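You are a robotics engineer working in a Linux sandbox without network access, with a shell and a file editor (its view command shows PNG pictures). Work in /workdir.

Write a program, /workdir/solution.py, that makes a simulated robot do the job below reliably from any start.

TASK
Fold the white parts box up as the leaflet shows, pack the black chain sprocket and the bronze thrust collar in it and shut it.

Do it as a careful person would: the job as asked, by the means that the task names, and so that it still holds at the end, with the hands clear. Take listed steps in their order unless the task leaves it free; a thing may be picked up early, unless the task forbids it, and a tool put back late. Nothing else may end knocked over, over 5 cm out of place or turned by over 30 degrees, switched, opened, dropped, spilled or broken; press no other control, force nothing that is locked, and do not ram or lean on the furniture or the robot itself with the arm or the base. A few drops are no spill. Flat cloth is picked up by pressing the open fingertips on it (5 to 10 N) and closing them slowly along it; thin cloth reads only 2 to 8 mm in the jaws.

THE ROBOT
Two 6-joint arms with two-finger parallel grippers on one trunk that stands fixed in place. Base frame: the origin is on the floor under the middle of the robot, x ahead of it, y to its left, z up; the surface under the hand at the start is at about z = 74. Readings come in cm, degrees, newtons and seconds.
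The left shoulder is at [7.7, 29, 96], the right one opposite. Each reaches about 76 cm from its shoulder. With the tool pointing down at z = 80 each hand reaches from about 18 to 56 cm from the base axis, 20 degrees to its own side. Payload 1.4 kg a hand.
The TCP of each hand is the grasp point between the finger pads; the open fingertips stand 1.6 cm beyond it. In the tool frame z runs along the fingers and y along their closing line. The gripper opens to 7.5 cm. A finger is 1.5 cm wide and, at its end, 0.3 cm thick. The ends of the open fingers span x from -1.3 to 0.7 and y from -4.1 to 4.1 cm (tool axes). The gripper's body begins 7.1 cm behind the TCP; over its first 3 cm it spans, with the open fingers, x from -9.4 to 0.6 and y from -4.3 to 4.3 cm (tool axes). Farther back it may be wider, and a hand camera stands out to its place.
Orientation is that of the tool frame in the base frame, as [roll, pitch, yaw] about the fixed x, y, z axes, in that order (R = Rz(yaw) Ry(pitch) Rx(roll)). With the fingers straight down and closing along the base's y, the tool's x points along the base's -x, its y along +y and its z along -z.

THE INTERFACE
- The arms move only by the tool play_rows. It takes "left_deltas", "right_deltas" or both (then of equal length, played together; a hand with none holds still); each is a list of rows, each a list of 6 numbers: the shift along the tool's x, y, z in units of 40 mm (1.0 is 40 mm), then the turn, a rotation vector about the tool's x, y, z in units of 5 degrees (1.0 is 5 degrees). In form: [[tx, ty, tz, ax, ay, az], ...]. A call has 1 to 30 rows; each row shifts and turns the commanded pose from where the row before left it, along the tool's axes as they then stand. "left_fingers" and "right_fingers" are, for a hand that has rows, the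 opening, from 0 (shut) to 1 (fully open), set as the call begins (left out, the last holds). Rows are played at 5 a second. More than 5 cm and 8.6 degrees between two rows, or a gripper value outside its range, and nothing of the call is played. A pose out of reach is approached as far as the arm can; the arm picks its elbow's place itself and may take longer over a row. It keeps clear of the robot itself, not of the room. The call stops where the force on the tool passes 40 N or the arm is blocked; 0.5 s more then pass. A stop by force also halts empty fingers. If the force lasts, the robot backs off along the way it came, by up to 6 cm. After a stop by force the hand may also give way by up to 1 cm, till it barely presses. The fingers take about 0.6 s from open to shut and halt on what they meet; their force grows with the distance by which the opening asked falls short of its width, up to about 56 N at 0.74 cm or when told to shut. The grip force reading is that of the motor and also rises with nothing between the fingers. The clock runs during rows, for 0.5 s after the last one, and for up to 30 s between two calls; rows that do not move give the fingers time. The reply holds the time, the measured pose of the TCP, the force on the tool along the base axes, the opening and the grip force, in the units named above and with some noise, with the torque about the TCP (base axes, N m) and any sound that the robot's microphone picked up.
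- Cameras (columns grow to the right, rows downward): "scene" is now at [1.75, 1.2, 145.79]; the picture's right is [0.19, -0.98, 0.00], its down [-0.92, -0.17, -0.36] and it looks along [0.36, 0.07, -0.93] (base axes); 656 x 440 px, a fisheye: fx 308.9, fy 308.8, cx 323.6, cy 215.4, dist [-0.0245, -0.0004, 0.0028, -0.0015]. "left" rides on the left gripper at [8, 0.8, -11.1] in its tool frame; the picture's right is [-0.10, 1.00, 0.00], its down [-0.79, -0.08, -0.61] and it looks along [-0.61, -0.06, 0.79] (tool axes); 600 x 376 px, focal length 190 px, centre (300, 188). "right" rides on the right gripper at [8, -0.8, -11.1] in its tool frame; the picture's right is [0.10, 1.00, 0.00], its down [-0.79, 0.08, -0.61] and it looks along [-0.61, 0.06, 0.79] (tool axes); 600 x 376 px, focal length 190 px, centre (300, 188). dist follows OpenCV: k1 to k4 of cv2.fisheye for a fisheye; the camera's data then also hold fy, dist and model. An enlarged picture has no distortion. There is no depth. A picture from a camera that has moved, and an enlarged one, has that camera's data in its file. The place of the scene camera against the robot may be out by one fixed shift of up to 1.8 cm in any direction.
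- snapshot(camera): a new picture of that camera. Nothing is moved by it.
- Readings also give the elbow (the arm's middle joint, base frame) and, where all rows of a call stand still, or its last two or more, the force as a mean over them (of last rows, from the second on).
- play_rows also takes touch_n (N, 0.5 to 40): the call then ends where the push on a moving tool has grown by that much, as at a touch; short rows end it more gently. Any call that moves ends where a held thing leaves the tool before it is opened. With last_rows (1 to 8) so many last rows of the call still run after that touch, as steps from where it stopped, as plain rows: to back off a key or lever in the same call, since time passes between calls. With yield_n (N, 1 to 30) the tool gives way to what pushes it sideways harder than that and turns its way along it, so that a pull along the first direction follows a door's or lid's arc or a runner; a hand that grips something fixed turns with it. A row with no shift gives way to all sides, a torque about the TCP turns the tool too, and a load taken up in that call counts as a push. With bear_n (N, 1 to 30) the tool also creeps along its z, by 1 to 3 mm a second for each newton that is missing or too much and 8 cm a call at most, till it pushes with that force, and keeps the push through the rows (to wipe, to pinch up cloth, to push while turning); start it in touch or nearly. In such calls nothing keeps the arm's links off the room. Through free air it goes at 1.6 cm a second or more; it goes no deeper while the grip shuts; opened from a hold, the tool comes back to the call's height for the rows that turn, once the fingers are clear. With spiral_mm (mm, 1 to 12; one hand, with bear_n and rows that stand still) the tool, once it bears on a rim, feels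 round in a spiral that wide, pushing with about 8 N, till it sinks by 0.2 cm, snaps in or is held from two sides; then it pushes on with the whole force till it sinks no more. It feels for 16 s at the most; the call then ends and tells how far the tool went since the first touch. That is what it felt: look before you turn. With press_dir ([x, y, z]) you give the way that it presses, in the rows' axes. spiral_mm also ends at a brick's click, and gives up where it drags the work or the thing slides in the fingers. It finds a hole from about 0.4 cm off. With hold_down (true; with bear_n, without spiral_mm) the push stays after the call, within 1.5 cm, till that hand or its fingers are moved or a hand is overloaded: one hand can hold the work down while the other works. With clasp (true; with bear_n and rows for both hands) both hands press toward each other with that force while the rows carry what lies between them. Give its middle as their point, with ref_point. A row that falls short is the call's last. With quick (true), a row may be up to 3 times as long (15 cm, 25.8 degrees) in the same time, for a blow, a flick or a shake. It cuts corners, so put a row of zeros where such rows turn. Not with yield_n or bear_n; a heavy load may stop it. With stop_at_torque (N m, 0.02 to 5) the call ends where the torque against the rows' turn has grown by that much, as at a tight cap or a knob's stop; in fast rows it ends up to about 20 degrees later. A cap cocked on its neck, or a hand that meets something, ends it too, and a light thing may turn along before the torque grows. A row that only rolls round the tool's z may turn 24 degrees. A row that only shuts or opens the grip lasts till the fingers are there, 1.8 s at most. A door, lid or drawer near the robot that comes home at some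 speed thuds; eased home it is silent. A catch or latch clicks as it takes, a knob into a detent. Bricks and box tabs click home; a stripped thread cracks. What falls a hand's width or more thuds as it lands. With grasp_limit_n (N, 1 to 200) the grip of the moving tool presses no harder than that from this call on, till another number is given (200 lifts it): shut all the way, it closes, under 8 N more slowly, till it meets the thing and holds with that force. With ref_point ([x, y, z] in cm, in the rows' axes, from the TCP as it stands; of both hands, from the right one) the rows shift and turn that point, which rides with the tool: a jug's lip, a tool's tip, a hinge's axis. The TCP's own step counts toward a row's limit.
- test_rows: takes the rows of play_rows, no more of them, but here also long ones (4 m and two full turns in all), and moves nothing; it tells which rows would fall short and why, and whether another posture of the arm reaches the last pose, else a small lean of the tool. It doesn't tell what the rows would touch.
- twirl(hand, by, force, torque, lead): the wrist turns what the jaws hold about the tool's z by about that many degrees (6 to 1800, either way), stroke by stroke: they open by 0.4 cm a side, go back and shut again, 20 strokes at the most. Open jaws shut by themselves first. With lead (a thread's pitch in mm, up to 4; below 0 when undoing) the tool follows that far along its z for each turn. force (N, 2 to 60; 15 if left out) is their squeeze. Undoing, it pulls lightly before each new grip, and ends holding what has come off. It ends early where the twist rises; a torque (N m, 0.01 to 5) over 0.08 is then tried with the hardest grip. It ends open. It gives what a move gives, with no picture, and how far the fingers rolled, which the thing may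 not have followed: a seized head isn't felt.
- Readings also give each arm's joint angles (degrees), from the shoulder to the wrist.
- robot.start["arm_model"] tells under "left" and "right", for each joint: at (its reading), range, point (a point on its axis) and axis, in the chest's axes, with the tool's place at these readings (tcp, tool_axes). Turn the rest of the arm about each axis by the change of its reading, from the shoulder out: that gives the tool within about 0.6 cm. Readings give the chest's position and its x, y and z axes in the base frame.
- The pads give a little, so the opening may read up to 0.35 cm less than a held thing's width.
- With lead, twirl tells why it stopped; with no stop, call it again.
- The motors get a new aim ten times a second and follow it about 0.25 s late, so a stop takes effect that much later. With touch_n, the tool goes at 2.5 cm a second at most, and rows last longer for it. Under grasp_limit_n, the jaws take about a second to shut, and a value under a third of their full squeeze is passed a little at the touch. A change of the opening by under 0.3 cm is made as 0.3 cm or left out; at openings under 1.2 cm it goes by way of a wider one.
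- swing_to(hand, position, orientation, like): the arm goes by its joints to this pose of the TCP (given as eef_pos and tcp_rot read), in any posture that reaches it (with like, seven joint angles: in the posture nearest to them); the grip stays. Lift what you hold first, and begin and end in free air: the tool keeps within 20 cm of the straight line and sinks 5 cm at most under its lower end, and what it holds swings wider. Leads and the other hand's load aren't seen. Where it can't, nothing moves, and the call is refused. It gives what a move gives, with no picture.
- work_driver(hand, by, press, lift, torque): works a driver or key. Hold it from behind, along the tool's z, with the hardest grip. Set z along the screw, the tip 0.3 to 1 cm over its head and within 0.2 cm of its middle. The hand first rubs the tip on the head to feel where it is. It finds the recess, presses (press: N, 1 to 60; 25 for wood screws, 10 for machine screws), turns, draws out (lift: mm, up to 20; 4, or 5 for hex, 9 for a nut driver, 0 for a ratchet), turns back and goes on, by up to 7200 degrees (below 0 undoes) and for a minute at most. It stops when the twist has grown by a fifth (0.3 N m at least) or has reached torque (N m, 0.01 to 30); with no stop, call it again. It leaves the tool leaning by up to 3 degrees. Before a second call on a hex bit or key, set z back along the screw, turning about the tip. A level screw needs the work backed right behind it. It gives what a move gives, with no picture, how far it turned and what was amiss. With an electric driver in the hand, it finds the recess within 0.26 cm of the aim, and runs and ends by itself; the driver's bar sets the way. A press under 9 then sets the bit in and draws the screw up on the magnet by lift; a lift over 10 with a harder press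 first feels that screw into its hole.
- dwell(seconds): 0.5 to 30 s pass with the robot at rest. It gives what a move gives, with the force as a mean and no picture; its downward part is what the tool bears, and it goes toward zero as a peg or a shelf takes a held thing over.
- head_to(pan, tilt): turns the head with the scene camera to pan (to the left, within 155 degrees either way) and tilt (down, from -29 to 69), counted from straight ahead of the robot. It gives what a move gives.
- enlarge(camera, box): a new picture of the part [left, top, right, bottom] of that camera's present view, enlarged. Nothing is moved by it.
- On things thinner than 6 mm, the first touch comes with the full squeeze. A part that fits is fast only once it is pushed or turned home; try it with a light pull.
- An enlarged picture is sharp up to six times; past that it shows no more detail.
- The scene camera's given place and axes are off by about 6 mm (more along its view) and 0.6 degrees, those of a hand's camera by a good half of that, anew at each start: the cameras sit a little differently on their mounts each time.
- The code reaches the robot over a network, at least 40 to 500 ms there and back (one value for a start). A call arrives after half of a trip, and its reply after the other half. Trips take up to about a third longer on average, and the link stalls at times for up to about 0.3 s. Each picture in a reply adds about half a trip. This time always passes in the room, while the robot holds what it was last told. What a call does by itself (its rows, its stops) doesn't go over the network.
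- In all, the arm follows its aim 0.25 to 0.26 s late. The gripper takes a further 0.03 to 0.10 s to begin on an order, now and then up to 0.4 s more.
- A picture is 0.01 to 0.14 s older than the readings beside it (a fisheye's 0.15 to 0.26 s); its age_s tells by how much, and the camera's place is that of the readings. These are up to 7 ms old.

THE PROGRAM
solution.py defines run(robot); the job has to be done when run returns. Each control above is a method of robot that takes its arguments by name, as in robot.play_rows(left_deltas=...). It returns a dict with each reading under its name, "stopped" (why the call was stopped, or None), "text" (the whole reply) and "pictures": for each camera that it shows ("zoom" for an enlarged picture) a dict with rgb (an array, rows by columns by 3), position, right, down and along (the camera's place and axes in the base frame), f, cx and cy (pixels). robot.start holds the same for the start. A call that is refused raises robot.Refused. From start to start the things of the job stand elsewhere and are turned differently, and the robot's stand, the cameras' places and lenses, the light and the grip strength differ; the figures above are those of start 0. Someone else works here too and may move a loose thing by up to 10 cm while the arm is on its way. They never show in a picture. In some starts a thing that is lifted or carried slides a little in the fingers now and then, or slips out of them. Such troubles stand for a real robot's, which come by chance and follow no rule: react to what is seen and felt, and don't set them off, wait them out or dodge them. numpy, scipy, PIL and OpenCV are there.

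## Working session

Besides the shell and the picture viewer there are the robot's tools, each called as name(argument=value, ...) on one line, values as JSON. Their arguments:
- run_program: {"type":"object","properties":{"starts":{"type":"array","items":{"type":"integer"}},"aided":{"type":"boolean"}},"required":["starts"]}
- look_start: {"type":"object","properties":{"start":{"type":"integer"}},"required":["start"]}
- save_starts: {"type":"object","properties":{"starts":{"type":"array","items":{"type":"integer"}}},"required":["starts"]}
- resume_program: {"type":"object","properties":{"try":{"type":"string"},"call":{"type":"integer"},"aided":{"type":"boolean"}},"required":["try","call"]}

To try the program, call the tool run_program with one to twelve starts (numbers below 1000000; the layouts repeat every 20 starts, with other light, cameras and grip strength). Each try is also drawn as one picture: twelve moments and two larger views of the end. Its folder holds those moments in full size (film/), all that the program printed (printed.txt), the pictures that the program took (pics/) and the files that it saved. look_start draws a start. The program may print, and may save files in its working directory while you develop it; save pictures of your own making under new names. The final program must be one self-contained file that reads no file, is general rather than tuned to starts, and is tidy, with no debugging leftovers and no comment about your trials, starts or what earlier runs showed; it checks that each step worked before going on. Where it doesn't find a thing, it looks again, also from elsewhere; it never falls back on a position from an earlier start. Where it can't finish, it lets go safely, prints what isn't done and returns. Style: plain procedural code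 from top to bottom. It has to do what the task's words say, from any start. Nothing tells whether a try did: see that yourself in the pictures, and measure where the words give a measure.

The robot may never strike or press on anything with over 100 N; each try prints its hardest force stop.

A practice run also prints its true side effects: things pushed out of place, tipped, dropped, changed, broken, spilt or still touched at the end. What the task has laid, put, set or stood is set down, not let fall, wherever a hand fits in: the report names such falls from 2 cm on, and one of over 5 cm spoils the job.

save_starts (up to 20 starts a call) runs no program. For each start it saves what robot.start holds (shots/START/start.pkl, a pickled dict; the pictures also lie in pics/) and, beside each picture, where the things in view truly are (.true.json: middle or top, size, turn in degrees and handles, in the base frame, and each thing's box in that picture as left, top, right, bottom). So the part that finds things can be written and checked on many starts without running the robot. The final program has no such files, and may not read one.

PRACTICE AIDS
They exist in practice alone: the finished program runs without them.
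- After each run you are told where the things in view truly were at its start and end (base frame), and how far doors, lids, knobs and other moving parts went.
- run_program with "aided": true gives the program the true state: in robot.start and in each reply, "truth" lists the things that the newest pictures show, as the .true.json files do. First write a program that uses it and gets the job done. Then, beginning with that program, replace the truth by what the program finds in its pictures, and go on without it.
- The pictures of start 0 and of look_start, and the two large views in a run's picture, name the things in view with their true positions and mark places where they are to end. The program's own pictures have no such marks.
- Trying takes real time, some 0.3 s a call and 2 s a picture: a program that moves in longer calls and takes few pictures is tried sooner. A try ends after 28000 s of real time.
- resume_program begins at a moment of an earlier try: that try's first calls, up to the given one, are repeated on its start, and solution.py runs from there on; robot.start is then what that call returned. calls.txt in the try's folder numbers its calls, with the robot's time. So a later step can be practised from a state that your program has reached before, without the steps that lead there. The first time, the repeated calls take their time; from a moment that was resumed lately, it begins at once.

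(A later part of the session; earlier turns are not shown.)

```bash
cd /workdir; cat > tmp/f.sh <<'E'
#!/bin/bash
sed 's/  */ /g; s/\[ /[/g; s/ \]/]/g; s/\. / /g; s/\.\]/]/g; s/ e[-+][-+]=[0-9-]*//g' | cut -c1-${1:-150}
E
chmod +x tmp/f.sh; for s in 0 18 4 8; do echo "--- $s"; grep -h "CHECKPOINT" runs/039_start$s/trace.txt | awk '{printf "%s:%s%s ",$5,$2,$3}'; echo; done; for s in 18 4 8; do echo "--- $s"; awk '/CHECKPOINT 7/{f=1} f{print} /CHECKPOINT 8/{exit}' runs/039_start$s/trace.txt | tmp/f.sh | grep -v "travel\|park\|rise"; done
```

```text
--- 0
0:85#48 1:128#71 2:246#131 3:352#184 4:416#211 5:458#228 6:508#247 7:552#264 8:634#316 9:737#368 10:828#415 11:907#455 12:984#494 13:1228#614 pressed:1269#637 14:1274#640 
--- 18
0:90#48 1:132#70 2:204#104 3:305#152 4:358#171 5:444#203 6:507#230 7:551#247 8:598#272 9:710#325 10:861#395 11:937#430 12:1011#469 13:1201#562 pressed:1243#584 14:1248#587 
--- 4
0:98#61 1:139#84 2:229#129 3:334#185 4:377#203 5:447#232 6:494#251 7:538#268 8:603#309 9:730#376 10:848#441 11:928#481 12:1101#586 13:1347#706 pressed:1387#728 14:1391#731 
--- 8
0:105#48 1:173#80 2:272#122 3:372#168 4:423#187 5:503#216 6:557#235 7:606#252 8:694#293 9:887#374 10:1104#468 11:1198#508 12:1296#551 13:1563#662 pressed:1610#684 14:1616#687 
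--- 18
== 551 #247 CHECKPOINT 7 s-=79 s+=77 B[35.5, 8.8, 74.2],176,0
 look 35 #250 l ok=True 252/0.96 dpose [0 0.2] -0.6 {'inner': 2.4} 0.1s inner=18 s-=79 s+=77 B[35.5, 8.8, 74.2],176,0
#253 touch_down:2 r [2 1.2 1.3] d [-0.3 0.1 0.4] F [3 4 3] op 0.00 g 0 inner=18 s-=83 s+=77 B[36.3, 9.2, 74.1],179,0
#254 touch_down:3 r [2 1.2 0.3] d [-1 0.2 0.3] F [4 2 18] op 0.00 g 0 inner=18 s-=81 s+=77 B[36.3, 9.2, 74.1],179,0
#255 roll_front:7 l [-0 -19.7 0.2] d [0.1 0.5 0] F [-0 -3 4] op 0.00 g 34 inner=18 s-=81 s+=77 B[36.3, 9.2, 74.1],179,0
#256 roll_front:9 l [-0 -12.5 7.3] d [-0.6 -0.5 -1] F [-5 -4 -3] op 0.00 g 34 front=47 top=8 inner=29 s-=81 s+=76 B[36.3, 9.2, 74.1],179,0
#257 roll_front:9 l [-0 -10.9 7.5] d [-0.4 -0.2 -0.7] F [-4 -4 -1] op 1.49 g 0 front=69 top=7 inner=27 s-=81 s+=77 B[36.3, 9.2, 74.1],179,0
#258 roll_front:9 l [-0 -9.1 7] d [-0.3 0.2 -0.4] F [-3 -4 -0] op 2.99 g 0 front=90 top=7 inner=27 s-=81 s+=77 B[36.3, 9.2, 74.1],179,0
#259 roll_front:9 l [-0 -5.8 4.2] d [-0.6 -0.9 1.2] F [1 -10 13] op 4.62 g 2 front=94 top=30 inner=47 s-=81 s+=77 B[36.3, 9.2, 74.1],179,0
#262 roll_front:13 l [-0 -6 3.7] d [-0.6 -0.6 1.8] F [2 -8 9] op 4.34 g 0 front=94 top=29 inner=53 s-=81 s+=78 B[36.3, 9.2, 74.1],179,0
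#263 roll_front:13 l [-0 -6.3 3.2] d [-0.6 -0.4 2.5] F [1 -8 13] op 3.63 g 16 front=94 top=20 inner=70 s-=81 s+=79 B[36.3, 9.2, 74.1],179,0
#264 roll_front:13 l [-0 -6.8 2.7] d [-0.6 0.2 3.2] F [4 -7 20] op 3.19 g 24 front=93 top=14 inner=78 s-=81 s+=79 B[36.3, 9.2, 74.1],179,0
#265 release_blank:1 r [2 1.2 0.8] d [-1 0.1 -0.1] F [-0 -0 -2] op 0.00 g 0 front=93 top=12 inner=82 s-=81 s+=80 B[36.3, 9.2, 74.1],179,0
#266 release_blank:2 r [2 6 8] d [-0.2 0.2 -0] F [-3 -3 -3] op 0.00 g 0 front=92 top=11 inner=86 s-=82 s+=81 B[36.3, 9.2, 74.1],179,0
#269 roll_front:16 l [-0 -7.3 2.5] d [-0.8 0.5 3.9] F [2 -4 24] op 0.00 g 42 front=92 top=31 inner=64 s-=82 s+=82 B[36.4, 8.6, 74.1],178,0
#270 roll_front:17 l [-0 -7.3 2.5] d [-0.7 0.9 3.9] F [2 -2 24] op 2.97 g 0 front=82 top=28 inner=71 s-=80 s+=80 B[36.4, 8.6, 74.2],178,0
#271 roll_front:18 l [-0 -7.3 8.5] d [-0.2 0.4 -0.4] F [0 -0 -1] op 3.00 g 0 front=73 top=18 inner=63 s-=79 s+=77 B[36.2, 8.2, 74.1],179,0
== 598 #272 roll_front front=73 top=18 inner=63 s-=79 s+=77 B[36.2, 8.1, 74.1],179,0
== 598 #272 CHECKPOINT 8 front=73 top=18 inner=63 s-=79 s+=77 B[36.2, 8.1, 74.1],179,0
--- 4
== 538 #268 CHECKPOINT 7 s-=75 s+=80 B[35.1, 6.2, 74.2],6,0
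 look 39 #270 l ok=True 119/0.92 dpose [-0.2 -0.2] 0.2 {} 0.1s inner=20 s-=75 s+=80 B[35.1, 6.2, 74.2],6,0
#271 carry:2 l [8 0 3.2] d [-0.1 -0.2 0.2] F [-0 0 1] op 5.34 g 0 inner=20 s-=75 s+=80 B[35.1, 6.2, 74.2],6,0
#272 carry:3 l [8 0 3.2] d [-0 -0 -0.1] F [1 -2 4] op 0.22 g 55 inner=20 s-=75 s+=91 B[35.4, 6.3, 74.1],6,0
#273 carry:7 l [8 0 3.2] d [0 0.1 -0] F [-5 3 1] op 0.22 g 55 inner=20 s-=75 s+=91 B[35.5, 6.5, 74.2],6,0
#274 carry:8 l [8 0 3.2] d [-0 0 -0] F [1 -1 0] op 4.00 g 0 inner=20 s-=75 s+=80 B[35.5, 6.5, 74.2],6,0
== 549 #274 carry [35 6 0.1] inner=20 s-=75 s+=80 B[35.5, 6.5, 74.2],6,0
#275 station:23 l [8 0 9] d [-0 0.3 -0.5] F [1 -1 -3] op 4.00 g 0 inner=20 s-=75 s+=80 B[35.5, 6.5, 74.2],6,0
 look 40 #276 l ok=True 116/0.87 dpose [-0.2 -0.2] 0.2 {} 0.2s inner=20 s-=75 s+=80 B[35.5, 6.5, 74.2],6,0
 look 41 #278 l ok=True 100/0.87 dpose [-0.2 -0.2] 0.2 {} 0.1s inner=20 s-=75 s+=80 B[35.5, 6.5, 74.2],6,0
#279 carry:2 l [8 0 3.2] d [0.2 0.1 0.2] F [-0 -0 1] op 5.15 g 0 inner=20 s-=75 s+=80 B[35.5, 6.5, 74.2],6,0
#280 carry:3 l [8 0 3.2] d [0.2 0.4 0.1] F [0 -1 5] op 0.22 g 55 inner=20 s-=75 s+=91 B[36.0, 6.6, 74.1],7,0
#281 carry:7 l [8 0 3.2] d [0.5 0.7 0.1] F [4 0 4] op 0.22 g 55 inner=20 s-=75 s+=91 B[35.9, 6.5, 74.2],7,0
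#282 carry:8 l [8 0 3.2] d [0.6 0.9 0.1] F [-0 0 -0] op 4.00 g 0 inner=20 s-=75 s+=80 B[35.9, 6.5, 74.2],7,0
== 559 #282 carry [35 6 0.1] inner=20 s-=75 s+=80 B[35.9, 6.5, 74.2],7,0
#283 station:23 l [8 0 9] d [-0 0.4 -0.5] F [0 0 -4] op 4.00 g 0 inner=20 s-=75 s+=80 B[35.9, 6.5, 74.2],7,0
 look 42 #284 l ok=True 124/0.87 dpose [-0.2 -0.2] -0.3 {} 0.1s inner=20 s-=75 s+=80 B[35.9, 6.5, 74.2],7,0
 look 43 #287 r ok=True 228/0.92 dpose [-0.2 -0.3] -0.3 {} 0.1s inner=20 s-=75 s+=80 B[35.9, 6.5, 74.2],7,0
#290 touch_down:2 l [-2 1.2 1.3] d [0.1 0.2 -0] F [-3 2 3] op 0.00 g 39 inner=20 s-=75 s+=80 B[35.9, 6.5, 74.2],7,0
#291 touch_down:3 l [-2 1.2 0.3] d [0.2 0.4 0.2] F [-4 2 22] op 0.00 g 39 inner=20 s-=75 s+=81 B[35.9, 6.5, 74.1],7,0
#292 roll_front:7 r [-0 -19.7 0.2] d [0.1 -0.9 1.1] F [1 -5 9] op 3.58 g 0 inner=20 s-=75 s+=82 B[36.0, 6.5, 74.1],7,0
#293 roll_front:9 r [-0 -12.5 7.3] d [-0.1 -1.5 -0.8] F [-1 -4 -2] op 0.00 g 4 front=27 top=13 inner=44 s-=75 s+=82 B[36.0, 6.5, 74.1],7,0
#294 roll_front:9 r [-0 -10.9 7.5] d [-0 -0.9 -0.5] F [-1 -3 -0] op 1.50 g 0 front=56 top=8 inner=34 s-=75 s+=82 B[36.0, 6.5, 74.1],7,0
#295 roll_front:9 r [-0 -9.1 7] d [0.1 -0.8 -0.1] F [-6 -4 3] op 2.98 g 0 front=77 top=7 inner=32 s-=74 s+=82 B[36.0, 6.5, 74.1],7,0
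#296 roll_front:9 r [-0 -5.8 4.2] d [0.2 -1.4 1.4] F [-6 -9 9] op 4.58 g 0 front=94 top=22 inner=45 s-=75 s+=82 B[36.0, 6.5, 74.1],7,0
#299 roll_front:13 r [-0 -6 3.7] d [0.3 -0.8 2.1] F [-5 -9 9] op 4.29 g 0 front=95 top=24 inner=47 s-=75 s+=82 B[36.0, 6.5, 74.1],7,0
#300 roll_front:13 r [-0 -6.3 3.2] d [0.4 -0.3 2.9] F [-5 -8 11] op 3.49 g 0 front=95 top=26 inner=49 s-=76 s+=82 B[36.0, 6.5, 74.1],7,0
#301 roll_front:13 r [-0 -6.8 2.7] d [0.4 0.4 3.7] F [-5 -6 14] op 2.11 g 4 front=95 top=23 inner=55 s-=76 s+=82 B[36.0, 6.5, 74.1],7,0
#302 release_blank:1 l [-2 1.2 0.8] d [0.2 0.3 -0.2] F [1 1 -0] op 0.00 g 39 front=95 top=24 inner=55 s-=77 s+=81 B[36.0, 6.5, 74.1],7,0
#303 release_blank:2 l [-2 6 8] d [-0 0 0] F [-1 -1 -3] op 0.00 g 39 front=95 top=24 inner=55 s-=77 s+=80 B[36.0, 6.5, 74.1],7,0
#306 roll_front:16 r [-0 -7.3 2.5] d [0.4 1 4] F [-4 -4 14] op 0.00 g 42 front=94 top=25 inner=41 s-=76 s+=79 B[36.0, 7.1, 74.1],7,0
#307 roll_front:17 r [-0 -7.3 2.5] d [0.4 0.2 3.9] F [-5 -5 15] op 2.98 g 0 front=96 top=29 inner=41 s-=74 s+=78 B[35.9, 7.6, 74.1],7,0
#308 roll_front:18 r [-0 -7.3 8.5] d [-0.1 -0.3 -0.4] F [-0 -1 -2] op 3.01 g 0 front=60 top=13 inner=30 s-=74 s+=78 B[35.2, 11.2, 74.2],7,0
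== 603 #309 roll_front front=60 top=13 inner=30 s-=74 s+=78 B[35.2, 11.2, 74.2],7,0
== 603 #309 CHECKPOINT 8 front=60 top=13 inner=30 s-=74 s+=78 B[35.2, 11.2, 74.2],7,0
--- 8
== 606 #252 CHECKPOINT 7 s-=75 s+=76 B[38.6, -0.3, 74.2],6,0
 look 39 #255 r ok=True 154/0.82 dpose [-1.4 0.3] -0.0 {} 0.1s inner=20 s-=75 s+=76 B[38.6, -0.3, 74.2],6,0
#256 carry:2 r [-8 -0 3.2] d [-0.3 0.2 0.1] F [0 1 1] op 5.04 g 0 inner=20 s-=75 s+=76 B[38.6, -0.3, 74.2],6,0
#257 carry:3 r [-8 -0 3.2] d [0.2 0.3 0.1] F [-0 -0 5] op 0.21 g 56 inner=20 s-=89 s+=76 B[38.4, -0.3, 74.1],6,0
#258 carry:7 r [-8 -0 3.2] d [-0.3 -0.2 0.2] F [-6 -4 0] op 0.21 g 56 inner=20 s-=91 s+=76 B[43.1, -0.7, 74.3],7,1
#259 carry:8 r [-8 -0 3.2] d [-0.3 -0.1 0.2] F [1 1 0] op 3.99 g 0 inner=20 s-=75 s+=76 B[43.1, -0.7, 74.2],7,0
== 627 #259 carry [42.5 0 0.1] inner=20 s-=75 s+=76 B[43.1, -0.7, 74.2],7,0
#260 station:23 r [-8 -0 9] d [-0.1 -0.4 -0.5] F [0 1 -3] op 3.99 g 0 inner=20 s-=75 s+=76 B[43.1, -0.7, 74.2],7,0
 look 40 #261 r ok=True 174/0.87 dpose [-1.2 0.2] 0.1 {} 0.1s inner=20 s-=75 s+=76 B[43.1, -0.7, 74.2],7,0
 look 41 #263 r ok=True 139/0.76 dpose [-1.2 0.3] 0.1 {} 0.1s inner=20 s-=75 s+=76 B[43.1, -0.7, 74.2],7,0
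#264 carry:2 r [-8 -0 3.2] d [0.1 0.1 0.1] F [0 0 2] op 5.14 g 0 inner=20 s-=75 s+=76 B[43.1, -0.7, 74.2],7,0
#265 carry:3 r [-8 -0 3.2] d [0.3 0.1 -0] F [-1 -1 3] op 0.21 g 41 inner=20 s-=90 s+=75 B[43.1, -0.7, 74.1],8,0
#266 carry:7 r [-8 -0 3.2] d [-0.1 -0.2 0.3] F [-6 -3 0] op 0.21 g 41 inner=20 s-=89 s+=75 B[43.4, -0.4, 74.3],8,1
#267 carry:8 r [-8 -0 3.2] d [-0 -0.1 0.3] F [2 3 1] op 4.01 g 0 inner=20 s-=75 s+=75 B[43.4, -0.4, 74.2],8,0
== 642 #267 carry [42.5 0 0.1] inner=20 s-=75 s+=75 B[43.4, -0.4, 74.2],8,0
#268 station:23 r [-8 -0 9] d [-0.1 -0.4 -0.4] F [0 1 -2] op 4.01 g 0 inner=20 s-=75 s+=75 B[43.4, -0.4, 74.2],8,0
 look 42 #269 r ok=True 159/0.83 dpose [-1.3 0.2] -0.1 {} 0.1s inner=20 s-=75 s+=75 B[43.4, -0.4, 74.2],8,0
 look 43 #271 r ok=True 249/0.93 dpose [-1.2 0.3] 0.1 {'inner': 2.4} 0.1s inner=20 s-=75 s+=75 B[43.4, -0.4, 74.2],8,0
#274 touch_down:2 l [-2 1.2 1.3] d [-0.1 0.2 0.6] F [-4 4 2] op 0.00 g 43 inner=20 s-=75 s+=75 B[43.4, -0.4, 74.2],8,0
#275 touch_down:3 l [-2 1.2 0.3] d [-0.2 0.6 0.1] F [-4 1 16] op 0.00 g 42 inner=20 s-=75 s+=76 B[43.4, -0.4, 74.1],8,0
#276 roll_front:7 r [-0 -19.6 0.2] d [0.2 -0.3 0.1] F [1 -0 2] op 0.00 g 20 inner=20 s-=75 s+=76 B[43.4, -0.4, 74.1],8,0
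#277 roll_front:9 r [-0 -12.5 7.3] d [0.3 -1.2 -0.6] F [7 -4 -1] op 0.00 g 20 front=31 top=11 inner=40 s-=75 s+=76 B[43.4, -0.4, 74.1],8,0
#278 roll_front:9 r [-0 -10.9 7.5] d [0.3 -1 -0.5] F [6 -4 -1] op 1.49 g 0 front=55 top=8 inner=34 s-=75 s+=76 B[43.4, -0.4, 74.1],8,0
#279 roll_front:9 r [-0 -9.1 7] d [0.3 -0.7 -0.4] F [2 -2 1] op 2.98 g 0 front=77 top=6 inner=30 s-=75 s+=76 B[43.4, -0.4, 74.1],8,0
#280 roll_front:9 r [-0 -5.8 4.2] d [0.3 -1.2 1.4] F [-0 -4 6] op 4.60 g 1 front=96 top=16 inner=44 s-=74 s+=76 B[43.4, -0.4, 74.1],8,0
#283 roll_front:13 r [-0 -6 3.7] d [0.3 -0.8 2] F [-1 -5 5] op 4.30 g 0 front=97 top=19 inner=45 s-=72 s+=76 B[43.4, -0.4, 74.1],8,0
#284 roll_front:13 r [-0 -6.3 3.2] d [0.3 -0.2 2.8] F [-3 -5 11] op 3.23 g 1 front=97 top=21 inner=46 s-=72 s+=76 B[43.4, -0.4, 74.1],8,0
#285 roll_front:13 r [-0 -6.8 2.7] d [0.3 0.8 3.5] F [-8 -4 11] op 2.04 g 1 front=97 top=23 inner=48 s-=73 s+=76 B[43.4, -0.4, 74.1],8,0
#286 release_blank:1 l [-2 1.2 0.8] d [-0.1 0.5 -0.1] F [0 1 -1] op 0.00 g 42 front=97 top=24 inner=48 s-=73 s+=76 B[43.4, -0.4, 74.1],8,0
#287 release_blank:2 l [-2 6 8] d [-0.2 0 0.3] F [5 -3 -1] op 0.00 g 44 front=97 top=25 inner=48 s-=73 s+=75 B[43.4, -0.4, 74.1],8,0
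#290 roll_front:16 r [-0 -7.3 2.5] d [0.2 1.3 3.8] F [-6 -2 12] op 0.00 g 39 front=96 top=26 inner=39 s-=72 s+=73 B[43.5, -0.1, 74.1],8,0
#291 roll_front:17 r [-0 -7.3 2.5] d [0.3 0.3 3.7] F [-4 -3 13] op 3.00 g 0 front=98 top=28 inner=38 s-=70 s+=72 B[43.5, 0.2, 74.1],8,0
#292 roll_front:18 r [-0 -7.3 8.5] d [0 -0.3 0] F [-2 -2 -2] op 3.00 g 0 front=62 top=13 inner=27 s-=70 s+=72 B[43.0, 3.7, 74.2],8,0
== 694 #293 roll_front front=62 top=13 inner=27 s-=70 s+=72 B[43.0, 3.7, 74.2],8,0
== 694 #293 CHECKPOINT 8 front=62 top=13 inner=27 s-=70 s+=72 B[43.0, 3.7, 74.2],8,0
```

```bash
cd /workdir && ls && wc -l src/* dev/*
```

```text
b.sh
ck.py
dev
dry.py
mont.py
pics
runs
shots
solution.py
src
src_038
start0
tmp
tr.sh
trace.txt
  131 src/a_arm.py
   99 src/b_box.py
  163 src/c_motion.py
  271 src/d_vision.py
  135 src/e_plan.py
  140 src/f_look.py
  143 src/g_fold.py
  140 src/h_two.py
   93 src/k_pack.py
   94 src/l_lid.py
   12 src/m_steps.py
   28 src/n_main.py
   21 dev/col.py
    7 dev/dbg0.py
  115 dev/dbg1.py
   34 dev/k0.py
   82 dev/k1.py
   54 dev/v0.py
   46 dev/x0.py
 1808 total
```

```bash
cd /workdir && cat src/a_arm.py src/b_box.py src/c_motion.py
```

```text
"""Folds the white parts box, packs the sprocket and the collar in it and shuts it.

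Lengths are in cm. The box frame has its origin on the table under the middle of the
box's floor, u across the box, v towards the lid and w up.
"""
from types import SimpleNamespace

import cv2
import numpy as np
from scipy.ndimage import map_coordinates
from scipy.spatial.transform import Rotation

TABLE = 74.0
HANDS = ("left", "right")
S = SimpleNamespace()  # the robot, its arms and the estimate of the scene


class Failed(Exception):
    """A step that can't be finished."""


# ---------------------------------------------------------------- arm geometry

JOINTS = [0, 1, 3, 4, 5, 6]  # the real joints among the seven that are read
OPEN = 7.5


def spin(axis, angle):
    """Rotation about x, y or z (0, 1, 2) by an angle or an array of angles."""
    R = np.zeros(np.shape(angle) + (3, 3))
    i, j = (axis + 1) % 3, (axis + 2) % 3
    R[..., axis, axis] = 1
    R[..., i, i] = R[..., j, j] = np.cos(angle)
    R[..., j, i] = np.sin(angle)
    R[..., i, j] = -np.sin(angle)
    return R


def matrix(vector):
    return Rotation.from_rotvec(vector).as_matrix()


def rotvec(R):
    return Rotation.from_matrix(R).as_rotvec()


def norm(vectors):
    return np.linalg.norm(vectors, axis=-1)


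def make_arm(start, hand):
    """Link lengths and joint ranges from the robot's own arm model."""
    model = start["arm_model"][hand]
    point, axis = np.array(model["point"])[JOINTS], np.array(model["axis"])[JOINTS]
    at = np.radians(model["at"])[JOINTS]
    wrist = point[5] + (point[4] - point[5]) @ axis[5] * axis[5]
    fore = point[3] - point[2]
    return SimpleNamespace(
        hand=hand,
        sign=axis[0, 2],
        base=np.r_[point[0, :2], point[1, 2]] + np.round(start["chest position"], 1),
        links=np.array([norm((point[1] - point[0])[:2]), norm(point[2] - point[1]),
                        norm(fore), norm(wrist - point[3])]),
        bend=at[1] + at[2] - np.arctan2(norm(fore[:2]), fore[2]),
        wrist=np.array(model["tool_axes"]) @ (wrist - model["tcp"]),
        limits=np.radians(model["range"])[JOINTS])


def forward(arm, q):
    """The joints' points and axes, the TCP and the tool's axes for joint angles q (..., 6)."""
    q1, q2, q3, q4, q5, q6 = np.moveaxis(q, -1, 0)
    plane = spin(2, arm.sign * q1)
    points = [arm.base + 0 * plane[..., 0]]
    for length, pitch in zip(arm.links, (np.pi / 2, q2, q2 + q3 - arm.bend, q2 + q3 + q4)):
        points.append(points[-1] + length * (plane @ spin(1, pitch))[..., 2])
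    pitched = plane @ spin(1, q2 + q3 + q4)
    R = pitched @ spin(0, arm.sign * (q5 - np.pi / 2)) @ spin(2, arm.sign * q6)
    axes = [arm.sign * plane[..., 2], plane[..., 1], plane[..., 1], plane[..., 1],
            arm.sign * pitched[..., 0], arm.sign * R[..., 2]]
    return np.stack(points + points[-1:], -2), np.stack(axes, -2), points[-1] - R @ arm.wrist, R


def inverse(arm, p, R):
    """Joint angles for TCP poses, without regard to the joints' ranges."""
    shoulder, upper, fore, drop = arm.links
    W = p + R @ arm.wrist - arm.base
    azimuth = np.arctan2(W[..., 1], W[..., 0])
    M = spin(2, -azimuth) @ R
    pitch = np.arctan2(M[..., 0, 2], M[..., 2, 2]) % (2 * np.pi)
    r = norm(W[..., :2]) - shoulder - drop * np.sin(pitch)
    z = W[..., 2] - drop * np.cos(pitch)
    elbow = np.arccos(np.clip((r * r + z * z - upper ** 2 - fore ** 2) / (2 * upper * fore), -1, 1))
    q2 = np.arctan2(r, z) - np.arctan2(fore * np.sin(elbow), upper + fore * np.cos(elbow))
    q3 = elbow + arm.bend
    return np.stack([arm.sign * azimuth, q2, q3, pitch - q2 - q3,
                     np.pi / 2 - arm.sign * np.arcsin(M[..., 1, 2]),
                     arm.sign * np.arctan2(M[..., 1, 0], M[..., 1, 1])], -1)


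def slack(arm, q):
    """How far (degrees) the joints are from their stops and the elbow from being stretched."""
    room = np.minimum(q - arm.limits[:, 0], arm.limits[:, 1] - q).min(-1)
    return np.degrees(np.minimum(room, q[..., 2] - arm.bend - 0.25))


def sag(arm, q):
    """By how much the links hang off the motors' angles under their weight."""
    points, axes, p, R = forward(arm, q)
    tool = p + R @ [-4.4, 0, -10]
    loads = np.stack([tool, points[..., 3, :], tool, tool, tool, tool], -2)
    torque = (np.cross(loads - points, [0, 0, -0.01]) * axes).sum(-1)
    return np.radians([0, 3, 0, 8.5, 6, 0]) * torque


def balls(arm, q, opening):
    """Spheres (x, y, z, radius) that fill out the gripper, the wrist and the arm."""
    finger = [(0.05, 0.12, 1.2, 0.45), (0.1, 0.3, -1, 0.6), (-2, 0.3, -1, 0.6), (-0.2, 0.6, -3.5, 0.9),
              (-2.2, 0.6, -3.5, 0.9), (-4.2, 0.6, -3.5, 0.9), (-0.5, 1.2, -6, 1.2), (-3.2, 1.2, -6, 1.2),
              (-5.8, 1.2, -6, 1.2), (-8.4, 1.2, -6.4, 1.2)]
    tool = [(x, side * (opening / 2 + y), z, r) for x, y, z, r in finger for side in (1, -1)]
    tool += [(x, y, -8.6, 1.5) for x in (-8.2, -5.7, -3.2, -0.7) for y in (-3.4, 0, 3.4)]
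    tool += [(-4.4, 0, z, 3.2) for z in (-11, -14, -17)]
    tool = np.array(tool + [(8.7, 0, -12, 1.8), (1.5, 0, -12.3, 0.6), (4.5, 0, -12.3, 0.6)])
    points, axes, p, R = forward(arm, q)
    shoulder, elbow, knuckle, wrist = np.moveaxis(points[..., 1:5, :], -2, 0)
    centres = [wrist - 2.4 * arm.sign * axes[..., 4, :], (wrist + knuckle) / 2]
    centres += [elbow + (knuckle - elbow) * t for t in np.linspace(0, 1, 7)]
    centres += [shoulder + (elbow - shoulder) * t for t in (0.3, 0.5, 0.7, 0.85)]
    centres = np.concatenate([p[..., None, :] + tool[:, :3] @ np.swapaxes(R, -1, -2),
                              np.stack(centres, -2)], -2)
    return centres, np.r_[tool[:, 3], 3.0, 3.0, [3.5] * 11]


# ---------------------------------------------------------------- the blank

HALF_CARD = 0.15


def mirrored(half):
    return half + [(-u, v) for u, v in reversed(half)]


def make_panels():
    """Each panel: its parent, a point on its crease, the way it lies from there, its outline."""
    panels = {
        "floor": (None, (0, 0), (0, 1), mirrored([(7.65, -7.65), (7.65, 7.65)])),
        "front": ("floor", (0, -7.65), (0, -1), mirrored([(7.82, -13.19), (7.82, -7.65)])),
        "top": ("front", (0, -13.19), (0, -1), mirrored([(7.45, -13.84), (7.45, -13.19)])),
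        "inner": ("top", (0, -13.84), (0, -1), mirrored([(7.1, -19.2), (7.42, -13.84)])),
        "back": ("floor", (0, 7.65), (0, 1), mirrored([(7.66, 7.65), (7.66, 13.14)])),
        "lid": ("back", (0, 13.14), (0, 1), mirrored([(7.25, 13.14), (7.25, 27.49)])),
        "flap": ("lid", (0, 27.49), (0, 1), mirrored([(6.76, 27.49), (5.56, 32.2)]))}
    side = [(7.65, -7.35), (13.17, -7.35), (13.17, 7.35), (7.65, 7.35)]
    ear = [(8.0, 7.35), (12.98, 7.35), (12.98, 11.33), (11.98, 13.35), (8.0, 13.35)]
    wing = [(7.22, 13.84), (8.14, 14.04), (9.23, 14.77), (10.57, 16.43), (11.9, 19.0), (11.9, 25.05),
            (7.22, 26.89)]
    for s in (-1, 1):
        panels["side", s] = ("floor", (s * 7.65, 0), (s, 0), np.array(side)[::s] * (s, 1))
        panels["wing", s] = ("lid", (s * 7.22, 0), (s, 0), np.array(wing)[::s] * (s, 1))
        for t in (-1, 1):
            panels["ear", s, t] = (("side", s), (0, t * 7.35), (0, t), np.array(ear)[::s * t] * (s, t))
    return panels


PANELS = make_panels()
NAMES = list(PANELS)


def lineage(name):
    return [] if name is None else [name] + lineage(PANELS[name][0])


MOVES = np.array([[crease in lineage(name) for crease in NAMES] for name in NAMES])


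def cut_edges(step=0.5):
    """Points along the floor's slots and both rims of all free edges, their outward normals and their panels."""
    points, normals = [], []
    for s in (-1, 1):
        points += [(s * u, -7 - 0.24 * t, HALF_CARD) for u in np.arange(2.8, 5.7, step) for t in (-1, 1)]
        normals += [(0, t, 0) for _ in np.arange(2.8, 5.7, step) for t in (-1, 1)]
        points += [(s * 4.2 - 1.8 * t, -7, HALF_CARD) for t in (-1, 1)] * 4
        normals += [(t, 0, 0) for t in (-1, 1)] * 4
    owners = [0] * len(points)
    for k, (name, (_, _, _, outline)) in enumerate(PANELS.items()):
        creases = [PANELS[other][1:3] for other in NAMES[1:] if name in (other, PANELS[other][0])]
        for a, b in zip(np.array(outline), np.roll(outline, -1, axis=0)):
            length = norm(b - a)
            if length < 1 or any(max(abs((a - at) @ out), abs((b - at) @ out)) < 0.1 for at, out in creases):
                continue
            count = int(length / step)
            for t in (np.arange(count) + 0.8) / (count + 0.6):
                u, v = a + (b - a) * t
                tab = name == "inner" and v < -19.19 and 2.2 < abs(u) < 6.1
                if not tab or 2.8 < abs(u) < 5.5:
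                    points += [(u, v - 0.3 * tab, w) for w in (HALF_CARD, -HALF_CARD)]
                    normals += [((b - a)[1] / length, (a - b)[0] / length, 0)] * 2
                    owners += [k, k]
    return np.array(points), np.array(normals), np.array(owners)


EDGE, EDGE_OUT, EDGE_PANEL = cut_edges()

# The estimate: the box's x, y and yaw, its creases' angles, each arm's joint offsets and camera
# mount, the scene camera's mount, and the play of the joints in the newest picture.
POSE = slice(0, 3)
CREASES = slice(3, 17)
MOUNT = {"left": slice(17, 29), "right": slice(29, 41), "scene": slice(41, 47)}
PLAY = slice(47, 53)
SLOT = {name: 2 + k for k, name in enumerate(NAMES)}


def angle(name):
    return np.degrees(S.x[SLOT[name]])


def panel_frames(x):
    """For each panel, the rotation and shift from the flat blank to the room, and its crease."""
    turns, shifts = [spin(2, x[2])], [np.array([x[0], x[1], TABLE + HALF_CARD])]
    axes, pivots = [np.array([0, 0, 1.0])], [shifts[0]]
    for name in NAMES[1:]:
        parent, at, out, _ = PANELS[name]
        R, t = turns[NAMES.index(parent)], shifts[NAMES.index(parent)]
        at, axis = np.array([*at, 0]), np.array([out[1], -out[0], 0.0])
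        fold = spin(int(out[0] != 0), x[SLOT[name]] * axis.sum())
        turns.append(R @ fold)
        shifts.append(t + R @ (at - fold @ at))
        axes.append(R @ axis)
        pivots.append(t + R @ at)
    return np.array(turns), np.array(shifts), np.array(axes), np.array(pivots)


# ---------------------------------------------------------------- moving the arms

LAG_UP = np.radians([0.42, 1.12, 0.85, 1.25, 1.1, 0.9])  # how far friction makes the joints trail
LAG_DOWN = np.radians([0.45, 1.45, 1.05, 1.3, 1.1, 1.0])
BACKLASH = np.array([0.42, 0.08, 0.04, 0.03, 0.13, 0.07])  # the links trail by this share of it again
STIFFNESS = np.array([70, 80, 80, 10, 10, 10]) * 100.0  # N cm per radian
DOWN = np.diag([-1.0, 1, -1])
TIP = np.array([0.05, 0, 1.6])  # between the fingertips, in the tool frame


def other(arm):
    return S.arms[HANDS[arm.hand == "left"]]


def read(reply):
    """Takes in the readings of a reply."""
    for hand, arm in S.arms.items():
        R = Rotation.from_euler("xyz", reply[hand + "_tcp_rot"], degrees=True).as_matrix()
        arm.q = inverse(arm, np.array(reply[hand + "_eef_pos"]), R)
        arm.opening, arm.felt = reply[hand + "_opening"], np.array(reply[hand + "_force"])
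        if reply["stopped"]:
            arm.sent, arm.adrift = arm.q, True
    return reply


def to_room(points, R):
    """Poses in the box frame as poses in the room."""
    turn = spin(2, S.x[2])
    return np.array(points, float) @ turn.T + [S.x[0], S.x[1], TABLE], turn @ R


def to_box(point, R):
    turn = spin(2, S.x[2])
    return (point - [S.x[0], S.x[1], TABLE]) @ turn, turn.T @ R


def aims_for(arm, points, R, at=TIP):
    """The joint readings at which the tool's point `at` truly is at these poses in the room."""
    q = inverse(arm, points - R @ at, R)
    return q - S.x[MOUNT[arm.hand]][:6] - sag(arm, q)


def pose_at(arm, aim, at=TIP):
    _, _, p, R = forward(arm, link_angles(arm, aim, 0, S.x))
    return p + R @ at, R


def where(arm, at=TIP):
    """Where a point of the tool is now, in the box frame."""
    _, _, p, R = forward(arm, link_angles(arm, arm.q, arm.sent - arm.q, S.x))
    return (p + R @ at - [S.x[0], S.x[1], TABLE]) @ spin(2, S.x[2])


def straight(start, poses, speed, turn_speed):
    """A pose for each row along straight lines from start through these poses."""
    points, turns = [], []
    for (p0, R0), (p1, R1) in zip([start] + poses, poses):
        turn = rotvec(R0.T @ R1)
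        count = int(max(norm(p1 - p0) / speed, np.degrees(norm(turn)) / turn_speed) * 5) + 1
        shares = np.arange(1, count + 1)[:, None] / count
        points.append(p0 + (p1 - p0) * shares)
        turns.append(R0 @ matrix(turn * shares))
    return np.concatenate(points), np.concatenate(turns)


def play(arm, aims, opening=None, force=None, at=TIP, **options):
    """Runs the joints through these aims, leading them by their lag and by the force to be given."""
    if slack(arm, np.array(aims)).min() < -2:
        raise Failed(f"a pose is out of the {arm.hand} arm's reach")
    start_force = arm.force
    arm.force = start_force if force is None else spin(2, S.x[2]) @ force
    rows, (_, _, p0, R0) = [], forward(arm, arm.sent)
    for k, aim in enumerate(aims):
        points, axes, p, R = forward(arm, aim)
        push = start_force + (arm.force - start_force) * (k + 1) / len(aims)
        give = np.cross(axes, p + R @ at - points) @ push / STIFFNESS
        arm.lag = np.clip(arm.lag + 12 * (aim - arm.aim), -LAG_DOWN, LAG_UP)
        arm.aim, arm.sent = aim, np.clip(aim + arm.lag * (1 + BACKLASH) + give, *arm.limits.T)
        for p1, R1 in zip(*straight((p0, R0), [forward(arm, arm.sent)[2:]], 24, 42)):
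            rows.append(np.r_[(p1 - p0) @ R0 / 4, np.degrees(rotvec(R0.T @ R1)) / 5].tolist())
            p0, R0 = p1, R1
    if opening is not None:
        options[arm.hand + "_fingers"] = float(np.clip(opening / OPEN, 0, 1))
    for k in range(0, len(rows), 30):
        reply = read(S.robot.play_rows(**{arm.hand + "_deltas": rows[k:k + 30]}, **options))
        S.heard += reply["text"]
        if reply["stopped"] or "out of reach" in reply["text"]:
            arm.sent = arm.q
            arrived = norm(pose_at(arm, arm.q)[0] - pose_at(arm, arm.aim)[0]) < 1.6
            if arrived and "blocked" in str(reply["stopped"]) and norm(start_force) + norm(arm.force) > 3:
                return  # a pressing hand counts as blocked
            arm.aim, arm.force = arm.q, np.zeros(3)
            raise Failed(f"the {arm.hand} hand stopped short: {reply['stopped'] or 'out of reach'}")


def move(arm, poses, at=TIP, speed=8, turn_speed=30, rows=0, **options):
    """Takes the tool's point `at` through poses of the box frame, in at least so many rows."""
    way = straight(pose_at(arm, arm.aim, at), [to_room(*pose) for pose in poses], speed, turn_speed)
    aims = list(aims_for(arm, *way, at))
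    play(arm, aims + aims[-1:] * max(1, int(rows) - len(aims)), at=at, **options)


def swing(arm, aim):
    """Goes there by the robot's own means, which also sets the commanded pose anew."""
    _, _, p, R = forward(arm, aim)
    read(S.robot.swing_to(hand=arm.hand, position=p.tolist(), like=np.insert(np.degrees(aim), 2, 0).tolist(),
                          orientation=Rotation.from_matrix(R).as_euler("xyz", degrees=True).tolist()))
    arm.sent, arm.aim, arm.force, arm.adrift = aim, arm.q, np.zeros(3), False
    arm.lag = np.clip(aim - arm.q, -LAG_DOWN, LAG_UP)


def glide(arm, aim, **options):
    """Goes there through free air, all joints turning evenly."""
    distance = norm(forward(arm, aim)[2] - forward(arm, arm.aim)[2])
    count = int(max(distance / 4, np.degrees(abs(aim - arm.aim).max()) / 7)) + 1
    play(arm, list(np.linspace(arm.aim, aim, count + 1)[1:]) + [aim], force=np.zeros(3), **options)


def pointing(heading, lean=0, towards=0):
    """The tool pointing down, its camera towards heading, its top leaning that way (degrees)."""
    axis = spin(2, np.radians(towards))[:, 1]
    return matrix(axis * np.radians(lean)) @ spin(2, np.radians(heading + 180)) @ DOWN


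def rise(arm, height):
    """Lifts the fingertips straight up to that height over the table, if they are lower."""
    point, R = pose_at(arm, arm.aim)
    if point[2] < TABLE + height - 0.5:
        aims = aims_for(arm, *straight((point, R), [(np.r_[point[:2], TABLE + height], R)], 12, 30))
        play(arm, list(np.clip(aims, *(arm.limits + [0.03, -0.03]).T)), force=np.zeros(3))


def parked(arm, wrist):
    """The joints with the hand out of the way at its own side, the last one at this angle."""
    return np.r_[inverse(arm, np.array([27, -38 * arm.sign, 99.0]), DOWN)[:5], wrist]


def park(arm):
    if norm(parked(arm, arm.aim[5]) - arm.aim) > 0.1:
        rise(arm, S.safe_height)
        glide(arm, parked(arm, arm.aim[5]))


def travel(arm, point, R, opening, alone=True):
    """Takes a hand over the box's walls to a pose above them."""
    goal = aims_for(arm, *to_room(point, R))
    if alone:
        park(other(arm))
    elif abs(goal[5] - arm.aim[5]) > 0.5:
        glide(arm, parked(arm, goal[5]))
    if norm(pose_at(arm, goal)[0] - pose_at(arm, arm.aim)[0]) > 7 or norm(goal - arm.aim) > 0.5:
        rise(arm, S.safe_height)
    glide(arm, goal, opening=opening)
    if arm.adrift:
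        swing(arm, goal)


def touch_down(arm, pose, force, **options):
    """Comes down gently on this pose and presses with that force."""
    move(arm, [(pose[0] + [0, 0, 1], pose[1])], **options)
    move(arm, [pose], speed=1.5, force=[0, 0, -force], rows=6)
```

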